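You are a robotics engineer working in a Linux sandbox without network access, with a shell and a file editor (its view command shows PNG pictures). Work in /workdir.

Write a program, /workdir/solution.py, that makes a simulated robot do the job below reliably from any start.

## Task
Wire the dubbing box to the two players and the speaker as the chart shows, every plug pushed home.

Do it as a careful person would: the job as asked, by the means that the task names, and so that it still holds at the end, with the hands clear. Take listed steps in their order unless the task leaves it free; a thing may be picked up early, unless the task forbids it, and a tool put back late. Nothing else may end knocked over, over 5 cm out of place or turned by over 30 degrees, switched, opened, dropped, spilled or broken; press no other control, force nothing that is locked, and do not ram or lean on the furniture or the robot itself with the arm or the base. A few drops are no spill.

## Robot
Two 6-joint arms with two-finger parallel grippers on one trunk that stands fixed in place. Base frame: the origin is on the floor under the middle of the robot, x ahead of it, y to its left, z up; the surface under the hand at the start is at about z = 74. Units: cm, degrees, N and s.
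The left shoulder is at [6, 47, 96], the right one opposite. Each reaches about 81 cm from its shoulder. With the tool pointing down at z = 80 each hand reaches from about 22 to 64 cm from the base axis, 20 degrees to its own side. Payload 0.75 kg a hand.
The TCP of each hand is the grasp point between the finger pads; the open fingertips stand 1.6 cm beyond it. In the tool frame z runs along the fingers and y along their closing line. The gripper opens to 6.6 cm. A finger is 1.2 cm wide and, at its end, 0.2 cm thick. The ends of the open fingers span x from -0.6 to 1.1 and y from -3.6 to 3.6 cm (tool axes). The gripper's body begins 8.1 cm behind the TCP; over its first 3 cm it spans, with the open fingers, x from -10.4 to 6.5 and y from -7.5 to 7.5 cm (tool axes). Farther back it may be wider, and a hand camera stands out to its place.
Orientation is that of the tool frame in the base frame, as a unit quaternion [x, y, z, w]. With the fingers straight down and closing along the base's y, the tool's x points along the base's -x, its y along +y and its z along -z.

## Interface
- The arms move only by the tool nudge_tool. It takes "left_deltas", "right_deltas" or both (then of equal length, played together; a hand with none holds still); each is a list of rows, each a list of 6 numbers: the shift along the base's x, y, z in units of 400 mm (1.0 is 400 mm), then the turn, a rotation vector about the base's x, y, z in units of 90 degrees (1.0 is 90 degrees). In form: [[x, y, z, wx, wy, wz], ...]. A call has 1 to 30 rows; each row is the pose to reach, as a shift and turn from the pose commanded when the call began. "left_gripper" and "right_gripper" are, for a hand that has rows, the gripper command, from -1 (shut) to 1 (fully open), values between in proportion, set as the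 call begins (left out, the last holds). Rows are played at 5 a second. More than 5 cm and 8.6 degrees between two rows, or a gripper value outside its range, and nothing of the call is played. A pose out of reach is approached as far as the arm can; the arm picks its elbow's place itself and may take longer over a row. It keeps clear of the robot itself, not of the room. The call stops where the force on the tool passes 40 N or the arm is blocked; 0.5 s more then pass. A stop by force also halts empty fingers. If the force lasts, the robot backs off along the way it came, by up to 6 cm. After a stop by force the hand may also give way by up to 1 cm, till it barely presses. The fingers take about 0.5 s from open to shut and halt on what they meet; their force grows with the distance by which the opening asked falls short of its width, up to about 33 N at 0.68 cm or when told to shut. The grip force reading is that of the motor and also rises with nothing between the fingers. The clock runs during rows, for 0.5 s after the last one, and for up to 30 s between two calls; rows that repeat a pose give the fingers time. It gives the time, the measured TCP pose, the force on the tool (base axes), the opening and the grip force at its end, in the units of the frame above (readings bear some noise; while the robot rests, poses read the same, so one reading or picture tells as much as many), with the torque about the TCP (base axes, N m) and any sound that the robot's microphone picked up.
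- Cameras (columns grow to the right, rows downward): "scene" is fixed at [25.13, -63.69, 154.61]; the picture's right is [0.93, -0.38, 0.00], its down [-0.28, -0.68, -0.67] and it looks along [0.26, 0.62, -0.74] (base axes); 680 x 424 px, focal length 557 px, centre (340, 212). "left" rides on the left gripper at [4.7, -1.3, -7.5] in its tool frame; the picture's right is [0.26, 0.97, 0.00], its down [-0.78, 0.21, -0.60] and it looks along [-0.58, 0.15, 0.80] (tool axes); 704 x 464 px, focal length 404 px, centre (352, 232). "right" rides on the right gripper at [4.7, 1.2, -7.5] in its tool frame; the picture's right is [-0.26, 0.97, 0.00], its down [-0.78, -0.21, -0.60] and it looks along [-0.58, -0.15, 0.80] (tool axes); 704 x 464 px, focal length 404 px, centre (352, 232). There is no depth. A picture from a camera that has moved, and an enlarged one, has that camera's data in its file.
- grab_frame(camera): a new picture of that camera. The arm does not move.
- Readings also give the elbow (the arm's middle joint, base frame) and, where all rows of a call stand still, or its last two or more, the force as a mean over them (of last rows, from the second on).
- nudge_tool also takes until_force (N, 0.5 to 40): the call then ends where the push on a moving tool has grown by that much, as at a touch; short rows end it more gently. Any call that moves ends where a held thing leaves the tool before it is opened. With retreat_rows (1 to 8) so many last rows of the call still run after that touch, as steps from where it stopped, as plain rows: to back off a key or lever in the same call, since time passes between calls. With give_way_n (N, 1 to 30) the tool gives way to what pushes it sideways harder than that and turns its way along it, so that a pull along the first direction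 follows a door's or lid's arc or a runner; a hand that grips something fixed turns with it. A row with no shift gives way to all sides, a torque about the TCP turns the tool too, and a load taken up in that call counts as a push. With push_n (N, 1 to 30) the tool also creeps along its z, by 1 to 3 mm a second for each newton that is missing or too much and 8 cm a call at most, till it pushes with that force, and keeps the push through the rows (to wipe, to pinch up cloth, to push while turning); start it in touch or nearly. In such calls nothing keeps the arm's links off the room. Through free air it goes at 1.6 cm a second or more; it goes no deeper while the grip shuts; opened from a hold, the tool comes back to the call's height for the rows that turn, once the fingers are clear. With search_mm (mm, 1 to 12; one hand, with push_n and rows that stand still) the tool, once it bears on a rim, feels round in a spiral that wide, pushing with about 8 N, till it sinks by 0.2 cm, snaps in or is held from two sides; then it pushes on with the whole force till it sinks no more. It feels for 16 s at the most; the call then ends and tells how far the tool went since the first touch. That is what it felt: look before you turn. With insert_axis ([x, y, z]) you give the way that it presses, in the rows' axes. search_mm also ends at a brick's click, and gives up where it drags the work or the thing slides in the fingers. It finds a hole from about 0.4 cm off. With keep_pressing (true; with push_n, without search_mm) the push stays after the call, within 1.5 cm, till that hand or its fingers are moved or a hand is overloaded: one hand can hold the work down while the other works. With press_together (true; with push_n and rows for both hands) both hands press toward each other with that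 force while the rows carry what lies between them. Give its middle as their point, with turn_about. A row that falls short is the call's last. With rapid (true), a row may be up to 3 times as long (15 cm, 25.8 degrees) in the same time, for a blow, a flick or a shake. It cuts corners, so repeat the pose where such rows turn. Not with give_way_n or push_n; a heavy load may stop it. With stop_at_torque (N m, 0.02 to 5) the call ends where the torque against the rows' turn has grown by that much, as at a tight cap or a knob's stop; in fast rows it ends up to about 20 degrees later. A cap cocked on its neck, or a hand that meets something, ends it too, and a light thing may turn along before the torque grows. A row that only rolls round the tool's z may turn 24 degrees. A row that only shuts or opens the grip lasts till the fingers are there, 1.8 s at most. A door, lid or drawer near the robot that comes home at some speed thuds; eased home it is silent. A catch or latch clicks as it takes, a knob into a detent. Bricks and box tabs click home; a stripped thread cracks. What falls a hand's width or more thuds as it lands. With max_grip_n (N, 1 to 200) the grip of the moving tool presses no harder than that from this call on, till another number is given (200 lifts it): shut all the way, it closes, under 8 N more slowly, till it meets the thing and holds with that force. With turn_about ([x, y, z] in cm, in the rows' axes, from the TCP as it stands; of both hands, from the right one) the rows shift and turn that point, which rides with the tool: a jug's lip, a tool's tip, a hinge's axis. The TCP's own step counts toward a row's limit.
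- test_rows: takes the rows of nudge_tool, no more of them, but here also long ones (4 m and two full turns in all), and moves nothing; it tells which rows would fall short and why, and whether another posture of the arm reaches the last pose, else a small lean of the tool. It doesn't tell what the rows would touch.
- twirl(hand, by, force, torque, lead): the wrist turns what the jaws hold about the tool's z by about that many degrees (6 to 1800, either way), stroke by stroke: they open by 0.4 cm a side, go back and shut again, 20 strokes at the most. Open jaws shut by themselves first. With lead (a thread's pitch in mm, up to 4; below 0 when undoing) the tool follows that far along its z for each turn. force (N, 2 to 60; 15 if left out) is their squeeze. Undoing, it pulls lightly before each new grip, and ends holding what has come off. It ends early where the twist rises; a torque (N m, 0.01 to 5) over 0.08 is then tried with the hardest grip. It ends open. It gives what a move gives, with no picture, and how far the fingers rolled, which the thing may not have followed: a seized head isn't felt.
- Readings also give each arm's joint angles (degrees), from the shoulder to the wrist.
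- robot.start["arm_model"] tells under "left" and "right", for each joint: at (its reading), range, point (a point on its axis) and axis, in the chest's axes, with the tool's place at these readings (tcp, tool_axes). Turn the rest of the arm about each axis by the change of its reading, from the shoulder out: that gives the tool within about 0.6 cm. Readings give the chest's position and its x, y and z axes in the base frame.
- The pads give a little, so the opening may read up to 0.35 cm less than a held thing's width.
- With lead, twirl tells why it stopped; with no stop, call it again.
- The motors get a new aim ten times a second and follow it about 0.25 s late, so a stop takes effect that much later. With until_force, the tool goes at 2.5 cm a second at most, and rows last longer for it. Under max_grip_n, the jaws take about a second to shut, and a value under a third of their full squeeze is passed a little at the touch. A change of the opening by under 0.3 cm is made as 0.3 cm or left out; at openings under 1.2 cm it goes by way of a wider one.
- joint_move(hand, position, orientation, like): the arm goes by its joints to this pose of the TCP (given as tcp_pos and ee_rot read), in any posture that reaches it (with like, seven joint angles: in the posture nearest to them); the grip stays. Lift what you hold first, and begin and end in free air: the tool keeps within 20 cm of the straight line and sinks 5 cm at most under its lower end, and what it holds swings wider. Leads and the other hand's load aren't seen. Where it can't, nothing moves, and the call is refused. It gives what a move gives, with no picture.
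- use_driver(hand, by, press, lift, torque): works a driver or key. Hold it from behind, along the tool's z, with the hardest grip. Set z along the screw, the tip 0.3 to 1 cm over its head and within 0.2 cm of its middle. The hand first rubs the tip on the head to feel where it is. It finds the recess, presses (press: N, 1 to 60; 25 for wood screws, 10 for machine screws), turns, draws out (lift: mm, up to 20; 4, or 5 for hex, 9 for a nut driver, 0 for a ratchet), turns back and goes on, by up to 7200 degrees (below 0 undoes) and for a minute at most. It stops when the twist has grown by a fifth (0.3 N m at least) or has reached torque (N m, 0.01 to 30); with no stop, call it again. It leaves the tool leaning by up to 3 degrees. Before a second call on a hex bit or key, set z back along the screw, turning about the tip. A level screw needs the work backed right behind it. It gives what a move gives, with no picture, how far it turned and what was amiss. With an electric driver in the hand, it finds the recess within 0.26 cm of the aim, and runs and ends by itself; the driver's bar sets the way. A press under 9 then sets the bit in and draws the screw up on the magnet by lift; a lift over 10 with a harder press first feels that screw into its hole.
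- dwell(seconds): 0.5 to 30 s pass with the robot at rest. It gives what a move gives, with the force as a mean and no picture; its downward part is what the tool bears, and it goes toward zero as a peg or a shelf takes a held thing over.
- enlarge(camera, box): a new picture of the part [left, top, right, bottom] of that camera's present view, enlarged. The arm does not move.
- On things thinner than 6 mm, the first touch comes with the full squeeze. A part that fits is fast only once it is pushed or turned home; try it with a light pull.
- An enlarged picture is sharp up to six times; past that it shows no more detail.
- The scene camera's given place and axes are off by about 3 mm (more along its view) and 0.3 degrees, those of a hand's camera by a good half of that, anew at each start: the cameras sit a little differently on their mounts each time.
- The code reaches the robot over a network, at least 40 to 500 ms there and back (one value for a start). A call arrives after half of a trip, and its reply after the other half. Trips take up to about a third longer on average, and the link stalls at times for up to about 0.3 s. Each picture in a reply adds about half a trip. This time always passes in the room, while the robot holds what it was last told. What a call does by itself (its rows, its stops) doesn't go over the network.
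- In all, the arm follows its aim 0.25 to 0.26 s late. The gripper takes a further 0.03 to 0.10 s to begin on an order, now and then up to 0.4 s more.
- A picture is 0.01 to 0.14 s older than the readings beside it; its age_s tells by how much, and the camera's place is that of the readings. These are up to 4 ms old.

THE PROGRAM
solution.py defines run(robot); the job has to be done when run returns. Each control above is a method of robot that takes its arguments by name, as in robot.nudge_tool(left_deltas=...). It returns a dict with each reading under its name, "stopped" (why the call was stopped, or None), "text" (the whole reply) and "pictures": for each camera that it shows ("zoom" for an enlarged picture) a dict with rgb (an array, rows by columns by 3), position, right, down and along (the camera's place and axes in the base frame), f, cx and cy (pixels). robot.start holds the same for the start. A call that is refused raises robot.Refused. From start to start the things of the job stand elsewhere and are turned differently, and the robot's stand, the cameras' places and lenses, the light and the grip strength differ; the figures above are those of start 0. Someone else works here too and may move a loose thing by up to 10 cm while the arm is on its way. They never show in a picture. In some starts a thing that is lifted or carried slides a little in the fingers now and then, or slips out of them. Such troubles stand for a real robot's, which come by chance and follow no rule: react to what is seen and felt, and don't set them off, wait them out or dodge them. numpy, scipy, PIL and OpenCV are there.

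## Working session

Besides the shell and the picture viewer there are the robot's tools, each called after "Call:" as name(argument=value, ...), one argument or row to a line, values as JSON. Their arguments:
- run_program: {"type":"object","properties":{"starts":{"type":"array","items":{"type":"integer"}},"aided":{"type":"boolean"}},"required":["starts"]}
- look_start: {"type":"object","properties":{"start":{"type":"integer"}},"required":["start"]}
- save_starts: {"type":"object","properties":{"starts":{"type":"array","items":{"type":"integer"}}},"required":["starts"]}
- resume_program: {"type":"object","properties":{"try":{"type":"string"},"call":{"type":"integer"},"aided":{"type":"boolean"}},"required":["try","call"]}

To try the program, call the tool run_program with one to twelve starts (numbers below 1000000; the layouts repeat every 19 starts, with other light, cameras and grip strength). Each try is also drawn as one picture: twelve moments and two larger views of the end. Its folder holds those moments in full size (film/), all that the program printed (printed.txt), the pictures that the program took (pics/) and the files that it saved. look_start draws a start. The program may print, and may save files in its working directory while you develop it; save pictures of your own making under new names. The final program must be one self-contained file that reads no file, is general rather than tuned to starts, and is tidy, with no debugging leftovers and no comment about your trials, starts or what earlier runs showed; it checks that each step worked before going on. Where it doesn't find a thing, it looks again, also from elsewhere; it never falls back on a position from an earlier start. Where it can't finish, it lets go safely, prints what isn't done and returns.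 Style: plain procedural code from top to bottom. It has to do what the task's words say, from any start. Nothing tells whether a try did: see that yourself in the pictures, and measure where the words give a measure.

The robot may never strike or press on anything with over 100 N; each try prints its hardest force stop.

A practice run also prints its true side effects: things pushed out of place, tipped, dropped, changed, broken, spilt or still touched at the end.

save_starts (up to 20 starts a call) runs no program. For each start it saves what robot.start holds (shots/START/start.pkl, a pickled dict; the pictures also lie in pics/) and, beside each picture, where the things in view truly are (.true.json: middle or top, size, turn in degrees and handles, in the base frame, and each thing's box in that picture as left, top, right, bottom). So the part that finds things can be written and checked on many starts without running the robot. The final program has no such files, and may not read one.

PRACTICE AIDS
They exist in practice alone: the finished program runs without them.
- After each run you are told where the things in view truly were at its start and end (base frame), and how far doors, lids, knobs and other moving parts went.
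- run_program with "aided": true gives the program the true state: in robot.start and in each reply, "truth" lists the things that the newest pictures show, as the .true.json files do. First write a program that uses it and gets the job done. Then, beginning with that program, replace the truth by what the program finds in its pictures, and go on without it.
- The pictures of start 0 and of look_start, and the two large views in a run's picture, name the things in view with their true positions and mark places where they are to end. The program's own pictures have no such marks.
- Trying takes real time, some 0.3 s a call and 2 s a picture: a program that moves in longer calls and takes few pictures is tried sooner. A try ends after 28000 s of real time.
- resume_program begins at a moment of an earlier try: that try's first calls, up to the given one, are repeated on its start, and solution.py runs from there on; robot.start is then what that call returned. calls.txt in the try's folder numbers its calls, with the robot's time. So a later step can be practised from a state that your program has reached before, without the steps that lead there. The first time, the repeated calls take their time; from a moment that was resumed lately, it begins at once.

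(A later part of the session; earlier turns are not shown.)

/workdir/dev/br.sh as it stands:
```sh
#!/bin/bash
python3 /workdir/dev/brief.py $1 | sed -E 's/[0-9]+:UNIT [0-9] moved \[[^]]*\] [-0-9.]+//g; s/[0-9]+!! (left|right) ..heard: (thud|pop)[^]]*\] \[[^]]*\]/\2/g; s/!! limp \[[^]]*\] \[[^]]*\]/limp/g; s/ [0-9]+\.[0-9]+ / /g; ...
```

Call:
run_program(
  starts=[228,229,230,231,232,233,234,235,236,237,238,239],
)

```text
start 228: the program ran to its end; ended at 1390 s after 740 calls; force stops 0; side effects: none; picture: runs/030_start228/film.png
truly, at the start (base frame, cm): green lead middle [28.1, 3.8, 74.3]; green plug middle [26.6, 25.2, 74.6], turned 0.0 degrees; green plug middle [30.6, 25.1, 74.6], turned 0.0 degrees; white lead middle [43.5, -18.2, 74.4]; white plug middle [34.3, -7.6, 74.6], turned 33.0 degrees; white plug middle [37.7, -5.5, 74.6], turned 32.0 degrees; red lead middle [46.3, -28.5, 75.1]; red plug middle [43.2, -19.4, 74.6], turned 2.0 degrees; red plug middle [47.3, -19.1, 75.0], turned 42.0 degrees; yellow lead middle [47.3, -14.9, 74.6]; yellow plug middle [47.8, -5.1, 74.6], turned -15.0 degrees; yellow plug middle [51.8, -6.2, 74.6], turned -15.0 degrees; blue lead middle [49.2, 12.5, 74.5]; blue plug middle [46.5, 26.3, 74.6], turned 7.0 degrees; blue plug middle [50.5, 26.7, 74.6], turned 7.0 degrees; orange lead middle [47.0, 22.4, 74.3]
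truly, at the end (base frame, cm): green lead middle [43.0, 7.5, 75.4]; green plug middle [55.0, -6.5, 78.2], turned 91.0 degrees; green plug middle [55.0, 29.5, 78.2], turned -88.0 degrees; white lead middle [42.9, 7.4, 75.6]; white plug middle [54.9, 14.0, 78.2], turned 90.0 degrees; white plug middle [55.0, -2.5, 78.2], turned -104.0 degrees; red lead middle [47.9, 7.7, 76.5]; red plug middle [55.0, 1.5, 78.2], turned 87.0 degrees; red plug middle [55.0, 9.5, 78.2], turned -89.0 degrees; yellow lead middle [46.0, -24.3, 75.9]; yellow plug middle [54.2, -28.7, 78.2], turned 105.0 degrees; yellow plug middle [55.0, -18.5, 78.2], turned -90.0 degrees; blue lead middle [42.0, -25.0, 75.2]; blue plug middle [55.0, -14.5, 78.2], turned 89.0 degrees; blue plug middle [54.4, -33.2, 78.2], turned 91.0 degrees; orange lead middle [43.9, -26.7, 75.9]
All twelve plugs are home.

start 229: the program ran to its end; ended at 1281 s after 840 calls; force stops 1, the hardest at 40 N; side effects: none; picture: runs/030_start229/film.png
truly, at the start (base frame, cm): green lead middle [28.3, 4.2, 74.3]; green plug middle [25.9, 25.5, 74.6], turned 3.0 degrees; green plug middle [29.9, 25.6, 74.6], turned 3.0 degrees; white lead middle [42.1, -24.4, 74.3]; white plug middle [34.3, -12.9, 74.6], turned 27.0 degrees; white plug middle [37.8, -11.1, 74.6], turned 27.0 degrees; red lead middle [50.3, -27.7, 74.9]; red plug middle [43.6, -20.8, 74.6], turned 27.0 degrees; red plug middle [47.1, -19.0, 74.6], turned 28.0 degrees; yellow lead middle [31.3, -31.1, 74.4]; yellow plug middle [30.6, -21.3, 74.8], turned -1.0 degrees; yellow plug middle [34.8, -22.0, 74.6], turned -11.0 degrees; blue lead middle [44.3, 11.9, 74.3]; blue plug middle [43.5, 26.1, 74.6], turned -2.0 degrees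; blue plug middle [47.5, 25.9, 74.6], turned -3.0 degrees; orange lead middle [46.4, 18.2, 74.4]
truly, at the end (base frame, cm): green lead middle [41.3, 6.1, 75.2]; green plug middle [55.0, -11.5, 78.2], turned -93.0 degrees; green plug middle [54.7, 26.2, 78.2], turned -72.0 degrees; white lead middle [43.4, -0.2, 75.7]; white plug middle [55.0, -7.5, 78.2], turned -91.0 degrees; white plug middle [55.0, 9.0, 78.2], turned -91.0 degrees; red lead middle [48.5, 3.6, 76.9]; red plug middle [55.0, -3.5, 78.2], turned 83.0 degrees; red plug middle [55.0, 4.5, 78.2], turned -90.0 degrees; yellow lead middle [47.5, -29.6, 76.1]; yellow plug middle [54.2, -33.0, 78.2], turned -105.0 degrees; blue lead middle [44.0, -25.3, 76.3]; blue plug middle [53.1, -37.3, 78.2], turned 76.0 degrees; orange lead middle [39.4, -24.9, 75.1]; orange plug middle [54.9, -15.5, 78.2], turned 90.0 degrees; orange plug middle [51.9, -41.7, 78.2], turned -103.0 degrees
All twelve plugs are home.

start 230: the program ran to its end; ended at 3104 s after 1867 calls; force stops 1, the hardest at 40 N; side effects: none; picture: runs/030_start230/film.png
truly, at the start (base frame, cm): green lead middle [32.1, -3.9, 74.4]; green plug middle [24.4, 16.2, 74.6], turned 17.0 degrees; green plug middle [28.2, 17.3, 74.6], turned 17.0 degrees; white lead middle [43.9, -33.5, 74.3]; white plug middle [41.5, -20.3, 74.6], turned 1.0 degrees; white plug middle [43.1, -19.4, 74.6], turned 11.0 degrees; red lead middle [51.4, -47.9, 74.6]; red plug middle [47.8, -39.2, 74.8], turned 26.0 degrees; red plug middle [51.6, -38.4, 74.6], turned 10.0 degrees; yellow lead middle [31.9, -44.1, 74.4]; yellow plug middle [33.8, -34.5, 74.8], turned -15.0 degrees; yellow plug middle [37.7, -36.4, 74.6],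 turned -27.0 degrees; blue lead middle [38.6, 10.8, 74.4]; blue plug middle [43.5, 24.3, 74.6], turned -29.0 degrees; blue plug middle [47.0, 22.4, 74.6], turned -29.0 degrees; orange lead middle [33.0, 7.9, 74.5]
truly, at the end (base frame, cm): green lead middle [27.4, -18.4, 64.3]; green plug middle [55.0, -21.5, 78.2], turned -90.0 degrees; white lead middle [47.8, -3.9, 75.6]; white plug middle [54.9, -17.5, 78.2], turned -89.0 degrees; white plug middle [54.9, -1.1, 78.2], turned 90.0 degrees; red lead middle [52.2, -5.8, 76.7]; red plug middle [55.0, -13.5, 78.2], turned -90.0 degrees; red plug middle [55.0, -5.5, 78.2], turned 89.0 degrees; yellow lead middle [47.2, -40.1, 76.6]; yellow plug middle [55.0, -33.5, 78.2], turned -90.0 degrees; yellow plug middle [54.9, -43.0, 78.2], turned 90.0 degrees; blue lead middle [43.5, -38.9, 75.3]; blue plug middle [55.0, -29.5, 78.2], turned 90.0 degrees; blue plug middle [54.9, -47.5, 78.2], turned -92.0 degrees; orange lead middle [43.5, -30.8, 75.3]; orange plug middle [54.9, -52.0, 78.2], turned -90.0 degrees
Not done: green lead in speaker INPUT

start 231: the program ran to its end; ended at 1100 s after 660 calls; force stops 0; side effects: none; picture: runs/030_start231/film.png
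truly, at the start (base frame, cm): green lead middle [22.6, 0.8, 72.6]; green plug middle [25.1, 21.6, 74.6], turned -13.0 degrees; green plug middle [29.0, 20.7, 74.6], turned -13.0 degrees; white lead middle [31.6, -32.3, 74.3]; white plug middle [34.1, -18.7, 74.6], turned -17.0 degrees; white plug middle [38.0, -19.9, 74.6], turned -18.0 degrees; red lead middle [43.8, -50.1, 74.5]; red plug middle [47.2, -41.1, 74.8], turned -27.0 degrees; red plug middle [50.5, -43.5, 74.6], turned -36.0 degrees; yellow lead middle [51.0, -36.3, 74.4]; yellow plug middle [44.9, -28.7, 74.6], turned 27.0 degrees; yellow plug middle [48.5, -26.9, 74.6], turned 27.0 degrees; blue lead middle [41.4, 10.2, 74.3]; blue plug middle [45.2, 24.1, 74.6], turned -26.0 degrees; blue plug middle [48.8, 22.3, 74.6], turned -26.0 degrees; orange lead middle [30.5, 8.0, 74.3]
truly, at the end (base frame, cm): green lead middle [41.6, -9.0, 75.5]; green plug middle [54.9, -21.5, 78.2], turned -83.0 degrees; white lead middle [44.9, -5.7, 75.4]; white plug middle [54.9, -1.0, 78.2], turned -89.0 degrees; white plug middle [55.0, -17.5, 78.2], turned -90.0 degrees; red lead middle [49.5, -8.6, 77.9]; red plug middle [55.0, -13.5, 78.2], turned -89.0 degrees; red plug middle [54.9, -5.5, 78.2], turned 90.0 degrees; yellow lead middle [46.3, -37.3, 76.1]; yellow plug middle [55.0, -33.5, 78.2], turned -90.0 degrees; yellow plug middle [54.9, -43.0, 78.2], turned 85.0 degrees; blue lead middle [42.1, -38.7, 75.2]; blue plug middle [54.9, -29.5, 78.2], turned 88.0 degrees; blue plug middle [54.9, -47.5, 78.2], turned 86.0 degrees; orange lead middle [41.7, -42.2, 75.7]; orange plug middle [54.8, -52.0, 78.2], turned 79.0 degrees
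All twelve plugs are home.

start 232: the program ran to its end; ended at 1374 s after 793 calls; force stops 4, the hardest at 40 N; side effects: none; picture: runs/030_start232/film.png
truly, at the start (base frame, cm): green lead middle [36.5, 5.5, 74.3]; green plug middle [31.4, 26.4, 74.6], turned 10.0 degrees; green plug middle [35.4, 27.0, 74.6], turned 10.0 degrees; white lead middle [35.8, -49.3, 74.3]; white plug middle [32.1, -35.9, 74.6], turned 8.0 degrees; white plug middle [36.2, -35.4, 74.6], turned 8.0 degrees; red lead middle [46.9, -40.1, 74.5]; red plug middle [48.0, -30.5, 74.8], turned -13.0 degrees; red plug middle [51.7, -32.0, 74.6], turned -22.0 degrees; yellow lead middle [37.4, -35.1, 74.9]; yellow plug middle [36.0, -25.4, 74.6], turned -5.0 degrees; yellow plug middle [40.0, -25.8, 74.6], turned -5.0 degrees; blue lead middle [49.6, 17.4, 74.3]; blue plug middle [46.8, 31.4, 74.6], turned 4.0 degrees; blue plug middle [50.8, 31.7, 74.6], turned 4.0 degrees; orange lead middle [46.9, -0.4, 74.3]
truly, at the end (base frame, cm): green lead middle [49.0, -0.4, 75.4]; green plug middle [59.9, 20.8, 78.2], turned -90.0 degrees; green plug middle [60.0, -16.5, 78.2], turned 90.0 degrees; white lead middle [49.2, -3.2, 75.5]; white plug middle [60.0, -12.5, 78.2], turned -89.0 degrees; white plug middle [59.9, 4.0, 78.2], turned -88.0 degrees; red lead middle [51.6, -6.1, 76.5]; red plug middle [60.0, -0.5, 78.2], turned 90.0 degrees; red plug middle [60.0, -8.5, 78.2], turned -90.0 degrees; yellow lead middle [53.0, -35.1, 76.0]; yellow plug middle [59.1, -38.1, 78.2], turned -102.0 degrees; yellow plug middle [60.0, -28.5, 78.2], turned -89.0 degrees; blue lead middle [46.4, -33.1, 75.4]; blue plug middle [60.0, -24.5, 78.2], turned 89.0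 degrees; blue plug middle [58.2, -42.5, 78.2], turned 78.0 degrees; orange lead middle [45.4, -34.8, 75.4]
All twelve plugs are home.

start 233: the program ran to its end; ended at 1159 s after 724 calls; force stops 2, the hardest at 40 N; side effects: none; picture: runs/030_start233/film.png
truly, at the start (base frame, cm): green lead middle [30.9, 16.4, 74.3]; green plug middle [24.1, 36.8, 74.6], turned 14.0 degrees; green plug middle [28.0, 37.7, 74.6], turned 14.0 degrees; white lead middle [23.8, -19.2, 74.3]; white plug middle [26.1, -5.5, 74.6], turned -16.0 degrees; white plug middle [29.9, -6.6, 74.6], turned -16.0 degrees; red lead middle [42.9, -15.7, 74.4]; red plug middle [42.9, -6.1, 74.8], turned -7.0 degrees; red plug middle [47.0, -7.1, 74.6], turned -13.0 degrees; yellow lead middle [47.6, -23.2, 74.5]; yellow plug middle [43.2, -13.5, 74.7], turned 21.0 degrees; yellow plug middle [48.7, -14.0, 74.6], turned 6.0 degrees; blue lead middle [40.8, 17.2, 74.4]; blue plug middle [40.5, 31.5, 74.6], turned -6.0 degrees; blue plug middle [44.6, 31.0, 74.6], turned -6.0 degrees; orange lead middle [34.6, 9.0, 74.3]
truly, at the end (base frame, cm): green lead middle [43.1, 6.0, 76.7]; green plug middle [54.6, 29.2, 78.2], turned -82.0 degrees; green plug middle [54.4, -5.6, 78.2], turned 88.0 degrees; white lead middle [42.0, 5.8, 75.6]; white plug middle [54.9, 14.0, 78.2], turned -90.0 degrees; white plug middle [54.6, -1.6, 78.2], turned -90.0 degrees; red lead middle [46.4, 4.4, 76.2]; red plug middle [54.9, 9.5, 78.2], turned -90.0 degrees; red plug middle [54.8, 2.4, 78.2], turned -92.0 degrees; yellow lead middle [49.0, -25.8, 76.0]; yellow plug middle [53.9, -17.5, 78.2], turned 88.0 degrees; yellow plug middle [54.6, -27.9, 78.2], turned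 87.0 degrees; blue lead middle [45.3, -26.6, 75.5]; blue plug middle [54.3, -32.4, 78.2], turned 87.0 degrees; blue plug middle [54.1, -13.5, 78.2], turned -93.0 degrees; orange lead middle [44.8, -13.6, 77.0]
All twelve plugs are home.

start 234: the program ran to its end; ended at 3085 s after 1695 calls; force stops 2, the hardest at 40 N; side effects: none; picture: runs/030_start234/film.png
truly, at the start (base frame, cm): green lead middle [28.9, -4.0, 74.0]; green plug middle [34.8, 16.6, 74.6], turned -10.0 degrees; white lead middle [30.4, -49.6, 74.3]; white plug middle [29.3, -35.8, 74.6], turned -2.0 degrees; white plug middle [33.3, -36.0, 74.6], turned -2.0 degrees; red lead middle [51.8, -31.0, 74.5]; red plug middle [47.1, -22.6, 74.8], turned 23.0 degrees; red plug middle [51.0, -21.6, 74.6], turned 14.0 degrees; yellow lead middle [41.0, -43.4, 74.4]; yellow plug middle [39.7, -33.6, 74.8], turned 3.0 degrees; yellow plug middle [44.0, -34.1, 74.6], turned -8.0 degrees; blue lead middle [49.1, 11.6, 74.4]; blue plug middle [48.2, 25.8, 74.6], turned -5.0 degrees; blue plug middle [52.2, 25.5, 74.6], turned -5.0 degrees; orange lead middle [46.6, 5.4, 74.3]; orange plug middle [39.7, 23.2, 74.6], turned 17.0 degrees
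truly, at the end (base frame, cm): green lead middle [43.3, -2.0, 75.0]; green plug middle [60.0, -21.5, 78.2], turned -85.0 degrees; white lead middle [50.6, -9.4, 76.3]; white plug middle [60.0, -1.0, 78.2], turned 91.0 degrees; white plug middle [60.0, -17.5, 78.2], turned -89.0 degrees; red lead middle [51.6, -10.8, 75.9]; red plug middle [60.0, -5.5, 78.2], turned -89.0 degrees; red plug middle [60.0, -13.5, 78.2], turned -90.0 degrees; yellow lead middle [53.4, -39.4, 76.3]; yellow plug middle [59.6, -42.9, 78.2], turned 85.0 degrees; yellow plug middle [60.0, -33.5, 78.2], turned -90.0 degrees; blue lead middle [44.8, -33.1, 75.7]; blue plug middle [42.7, -29.7, 75.0], turned -156.0 degrees; blue plug middle [60.0, -29.5, 78.2], turned -88.0 degrees; orange lead middle [46.9, -40.5, 75.1]; orange plug middle [60.0, -25.5, 78.2], turned -89.0 degrees
Not done: blue lead in video LEFT

start 235: the program ran to its end; ended at 1547 s after 835 calls; force stops 2, the hardest at 40 N; side effects: none; picture: runs/030_start235/film.png
truly, at the start (base frame, cm): green lead middle [27.7, 7.9, 74.3]; green plug middle [24.8, 29.1, 74.6], turned 4.0 degrees; green plug middle [28.8, 29.4, 74.6], turned 4.0 degrees; white lead middle [37.9, -39.6, 74.4]; white plug middle [28.1, -29.5, 74.6], turned 35.0 degrees; white plug middle [31.8, -27.1, 75.0], turned 57.0 degrees; red lead middle [42.8, -35.1, 74.6]; red plug middle [42.8, -25.5, 74.6], turned -13.0 degrees; red plug middle [46.7, -26.4, 74.6], turned -13.0 degrees; yellow lead middle [34.0, -24.1, 74.3]; yellow plug middle [32.6, -14.4, 74.6], turned -3.0 degrees; yellow plug middle [36.5, -14.7, 74.6], turned -3.0 degrees; blue lead middle [49.1, 23.1, 74.3]; blue plug middle [43.3, 36.1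, 74.6], turned 17.0 degrees; blue plug middle [47.1, 37.2, 74.6], turned 17.0 degrees; orange lead middle [31.2, 21.3, 74.4]
truly, at the end (base frame, cm): green lead middle [39.4, 9.7, 75.1]; green plug middle [55.0, -6.4, 78.2], turned -90.0 degrees; green plug middle [52.1, 29.7, 78.2], turned 96.0 degrees; white lead middle [42.9, 7.9, 75.6]; white plug middle [55.0, -2.4, 78.2], turned -92.0 degrees; white plug middle [55.0, 14.0, 78.2], turned -91.0 degrees; red lead middle [46.7, 3.7, 76.1]; red plug middle [55.0, 9.5, 78.2], turned -90.0 degrees; red plug middle [55.0, 1.6, 78.2], turned -84.0 degrees; yellow lead middle [48.9, -26.4, 76.1]; yellow plug middle [55.0, -27.9, 78.2], turned -90.0 degrees; yellow plug middle [55.0, -18.4, 78.2], turned -88.0 degrees; blue lead middle [43.9, -23.0, 76.5]; blue plug middle [55.0, -14.4, 78.2], turned 90.0 degrees; blue plug middle [54.9, -32.5, 78.2], turned 90.0 degrees; orange lead middle [42.8, -24.8, 76.9]
All twelve plugs are home.

start 236: the program ran to its end; ended at 1142 s after 610 calls; force stops 0; side effects: none; picture: runs/030_start236/film.png
truly, at the start (base frame, cm): green lead middle [22.9, 1.3, 74.3]; green plug middle [20.4, 22.6, 74.6], turned 3.0 degrees; green plug middle [24.4, 22.8, 74.6], turned 3.0 degrees; white lead middle [27.9, -37.4, 74.3]; white plug middle [22.8, -24.4, 74.6], turned 13.0 degrees; white plug middle [26.7, -23.5, 74.6], turned 12.0 degrees; red lead middle [34.9, -32.9, 74.7]; red plug middle [33.6, -23.2, 74.7], turned -6.0 degrees; red plug middle [37.6, -23.9, 74.6], turned -10.0 degrees; yellow lead middle [26.8, -42.4, 74.4]; yellow plug middle [22.6, -33.1, 74.9], turned 28.0 degrees; yellow plug middle [27.0, -33.1, 74.6], turned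 9.0 degrees; blue lead middle [45.5, 9.1, 74.3]; blue plug middle [41.4, 22.7, 74.6], turned 9.0 degrees; blue plug middle [45.4, 23.4, 74.6], turned 9.0 degrees; orange lead middle [31.4, 7.8, 74.3]
truly, at the end (base frame, cm): green lead middle [37.6, -9.4, 75.6]; green plug middle [50.0, -21.5, 78.2], turned 90.0 degrees; green plug middle [50.0, 14.5, 78.2], turned -89.0 degrees; white lead middle [39.9, -9.4, 76.3]; white plug middle [49.9, -1.1, 78.2], turned 92.0 degrees; white plug middle [50.0, -17.5, 78.2], turned -90.0 degrees; red lead middle [41.7, -11.3, 75.9]; red plug middle [50.0, -5.5, 78.2], turned -89.0 degrees; red plug middle [50.0, -13.5, 78.2], turned -90.0 degrees; yellow lead middle [45.0, -41.9, 76.4]; yellow plug middle [50.0, -43.0, 78.2], turned -90.0 degrees; yellow plug middle [50.0, -33.5, 78.2], turned -90.0 degrees; blue lead middle [37.7, -39.0, 75.1]; blue plug middle [49.9, -29.5, 78.2], turned -33.0 degrees; blue plug middle [50.0, -47.5, 78.2], turned 89.0 degrees; orange lead middle [38.8, -40.9, 75.6]
All twelve plugs are home.

start 237: the program ran to its end; ended at 995 s after 651 calls; force stops 0; side effects: none; picture: runs/030_start237/film.png
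truly, at the start (base frame, cm): green lead middle [33.4, -9.0, 74.3]; green plug middle [26.3, 11.2, 74.6], turned 15.0 degrees; green plug middle [30.2, 12.2, 74.6], turned 15.0 degrees; white lead middle [35.7, -44.0, 74.3]; white plug middle [30.4, -31.1, 74.6], turned 16.0 degrees; white plug middle [34.2, -30.1, 74.6], turned 16.0 degrees; red lead middle [44.7, -49.9, 74.5]; red plug middle [42.0, -40.7, 74.8], turned 9.0 degrees; red plug middle [46.0, -40.5, 74.6], turned 2.0 degrees; yellow lead middle [38.9, -38.1, 74.7]; yellow plug middle [39.7, -28.4, 74.7], turned -14.0 degrees; yellow plug middle [43.5, -29.6, 74.6], turned -19.0 degrees; blue lead middle [44.9, 4.0, 74.3]; blue plug middle [46.6, 18.2, 74.6], turned -15.0 degrees; blue plug middle [50.4, 17.1, 74.6], turned -15.0 degrees; orange lead middle [39.6, 2.6, 74.4]
truly, at the end (base frame, cm): green lead middle [42.3, -6.7, 75.1]; green plug middle [54.9, 10.5, 78.2], turned 83.0 degrees; green plug middle [55.0, -26.5, 78.2], turned -90.0 degrees; white lead middle [45.5, -9.2, 76.0]; white plug middle [55.0, -22.5, 78.2], turned -90.0 degrees; white plug middle [55.0, -5.9, 78.2], turned 90.0 degrees; red lead middle [48.3, -12.2, 76.3]; red plug middle [55.0, -10.4, 78.2], turned -92.0 degrees; red plug middle [55.0, -18.5, 78.2], turned -90.0 degrees; yellow lead middle [51.8, -47.6, 76.3]; yellow plug middle [54.5, -49.0, 78.2], turned -95.0 degrees; yellow plug middle [55.0, -38.5, 78.2], turned -90.0 degrees; blue lead middle [41.7, -44.8, 75.4]; blue plug middle [55.0, -34.5, 78.2], turned 85.0 degrees; blue plug middle [54.1, -53.5, 78.2], turned 85.0 degrees; orange lead middle [42.0, -47.4, 75.9]
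All twelve plugs are home.

start 238: the program ran to its end; ended at 1481 s after 761 calls; force stops 1, the hardest at 40 N; side effects: none; picture: runs/030_start238/film.png
truly, at the start (base frame, cm): green lead middle [28.6, 5.8, 74.3]; green plug middle [26.5, 27.2, 74.6], turned 2.0 degrees; green plug middle [30.5, 27.2, 74.6], turned 2.0 degrees; white lead middle [41.3, -30.1, 74.3]; white plug middle [36.9, -16.7, 74.6], turned 9.0 degrees; white plug middle [40.9, -16.1, 74.6], turned 9.0 degrees; red lead middle [44.3, -37.7, 75.1]; red plug middle [44.2, -28.2, 74.7], turned -16.0 degrees; red plug middle [48.0, -29.0, 74.6], turned -12.0 degrees; yellow lead middle [36.6, -45.9, 74.4]; yellow plug middle [34.4, -36.2, 74.9], turned 8.0 degrees; yellow plug middle [38.7, -36.5, 74.6], turned -5.0 degrees; blue lead middle [43.2, 10.8, 74.3]; blue plug middle [42.3, 25.2, 74.6], turned -7.0 degrees; blue plug middle [46.3, 24.7, 74.6], turned -7.0 degrees; orange lead middle [34.3, 12.9, 74.4]
truly, at the end (base frame, cm): green lead middle [38.7, 0.8, 75.2]; green plug middle [55.0, -16.5, 78.2], turned 98.0 degrees; green plug middle [51.5, 19.7, 78.2], turned 89.0 degrees; white lead middle [42.5, -3.2, 75.3]; white plug middle [54.9, 4.0, 78.2], turned 90.0 degrees; white plug middle [55.0, -12.5, 78.2], turned -90.0 degrees; red lead middle [46.6, -3.4, 76.4]; red plug middle [55.0, -8.5, 78.2], turned -89.0 degrees; red plug middle [55.0, -0.5, 78.2], turned 91.0 degrees; yellow lead middle [49.1, -37.2, 76.2]; yellow plug middle [52.4, -38.4, 78.2], turned -96.0 degrees; yellow plug middle [55.0, -28.5, 78.2], turned -89.0 degrees; blue lead middle [41.7, -35.9, 75.3]; blue plug middle [55.0, -24.5, 78.2], turned -89.0 degrees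; blue plug middle [51.9, -42.9, 78.2], turned 85.0 degrees; orange lead middle [41.6, -37.3, 75.8]
All twelve plugs are home.

start 239: the program ran to its end; ended at 1040 s after 700 calls; force stops 0; side effects: none; picture: runs/030_start239/film.png
truly, at the start (base frame, cm): green lead middle [31.4, 4.9, 74.3]; green plug middle [27.5, 26.1, 74.6], turned 6.0 degrees; green plug middle [31.5, 26.4, 74.6], turned 6.0 degrees; white lead middle [39.5, -25.7, 74.4]; white plug middle [30.3, -15.1, 74.6], turned 32.0 degrees; white plug middle [33.9, -13.1, 75.0], turned 35.0 degrees; red lead middle [47.1, -21.4, 74.7]; red plug middle [46.6, -11.9, 74.6], turned -12.0 degrees; red plug middle [50.5, -12.7, 74.6], turned -11.0 degrees; yellow lead middle [46.1, -29.1, 74.4]; yellow plug middle [41.9, -20.3, 74.7], turned 17.0 degrees; yellow plug middle [46.1, -19.4, 74.7], turned 17.0 degrees; blue lead middle [44.8, 11.2, 74.3]; blue plug middle [47.3, 25.1, 74.7], turned -21.0 degrees; blue plug middle [51.1, 24.1, 74.6], turned -15.0 degrees; orange lead middle [46.1, 18.7, 74.4]
truly, at the end (base frame, cm): green lead middle [39.8, 6.1, 75.1]; green plug middle [55.0, -11.5, 78.2], turned -94.0 degrees; white lead middle [42.4, 2.3, 75.5]; white plug middle [54.9, 8.9, 78.2], turned -90.0 degrees; white plug middle [55.0, -7.5, 78.2], turned -90.0 degrees; red lead middle [50.6, 4.3, 76.6]; red plug middle [55.0, -3.5, 78.2], turned 87.0 degrees; red plug middle [54.9, 4.4, 78.2], turned -89.0 degrees; yellow lead middle [46.1, -27.5, 76.1]; yellow plug middle [55.0, -23.5, 78.2], turned -90.0 degrees; yellow plug middle [54.2, -33.6, 78.2], turned -90.0 degrees; blue lead middle [42.0, -29.3, 75.2]; blue plug middle [55.0, -19.5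, 78.2], turned 90.0 degrees; blue plug middle [54.2, -38.1, 78.2], turned -90.0 degrees; orange lead middle [39.7, -29.4, 75.3]; orange plug middle [55.0, -15.5, 78.2], turned 90.0 degrees
All twelve plugs are home.
```

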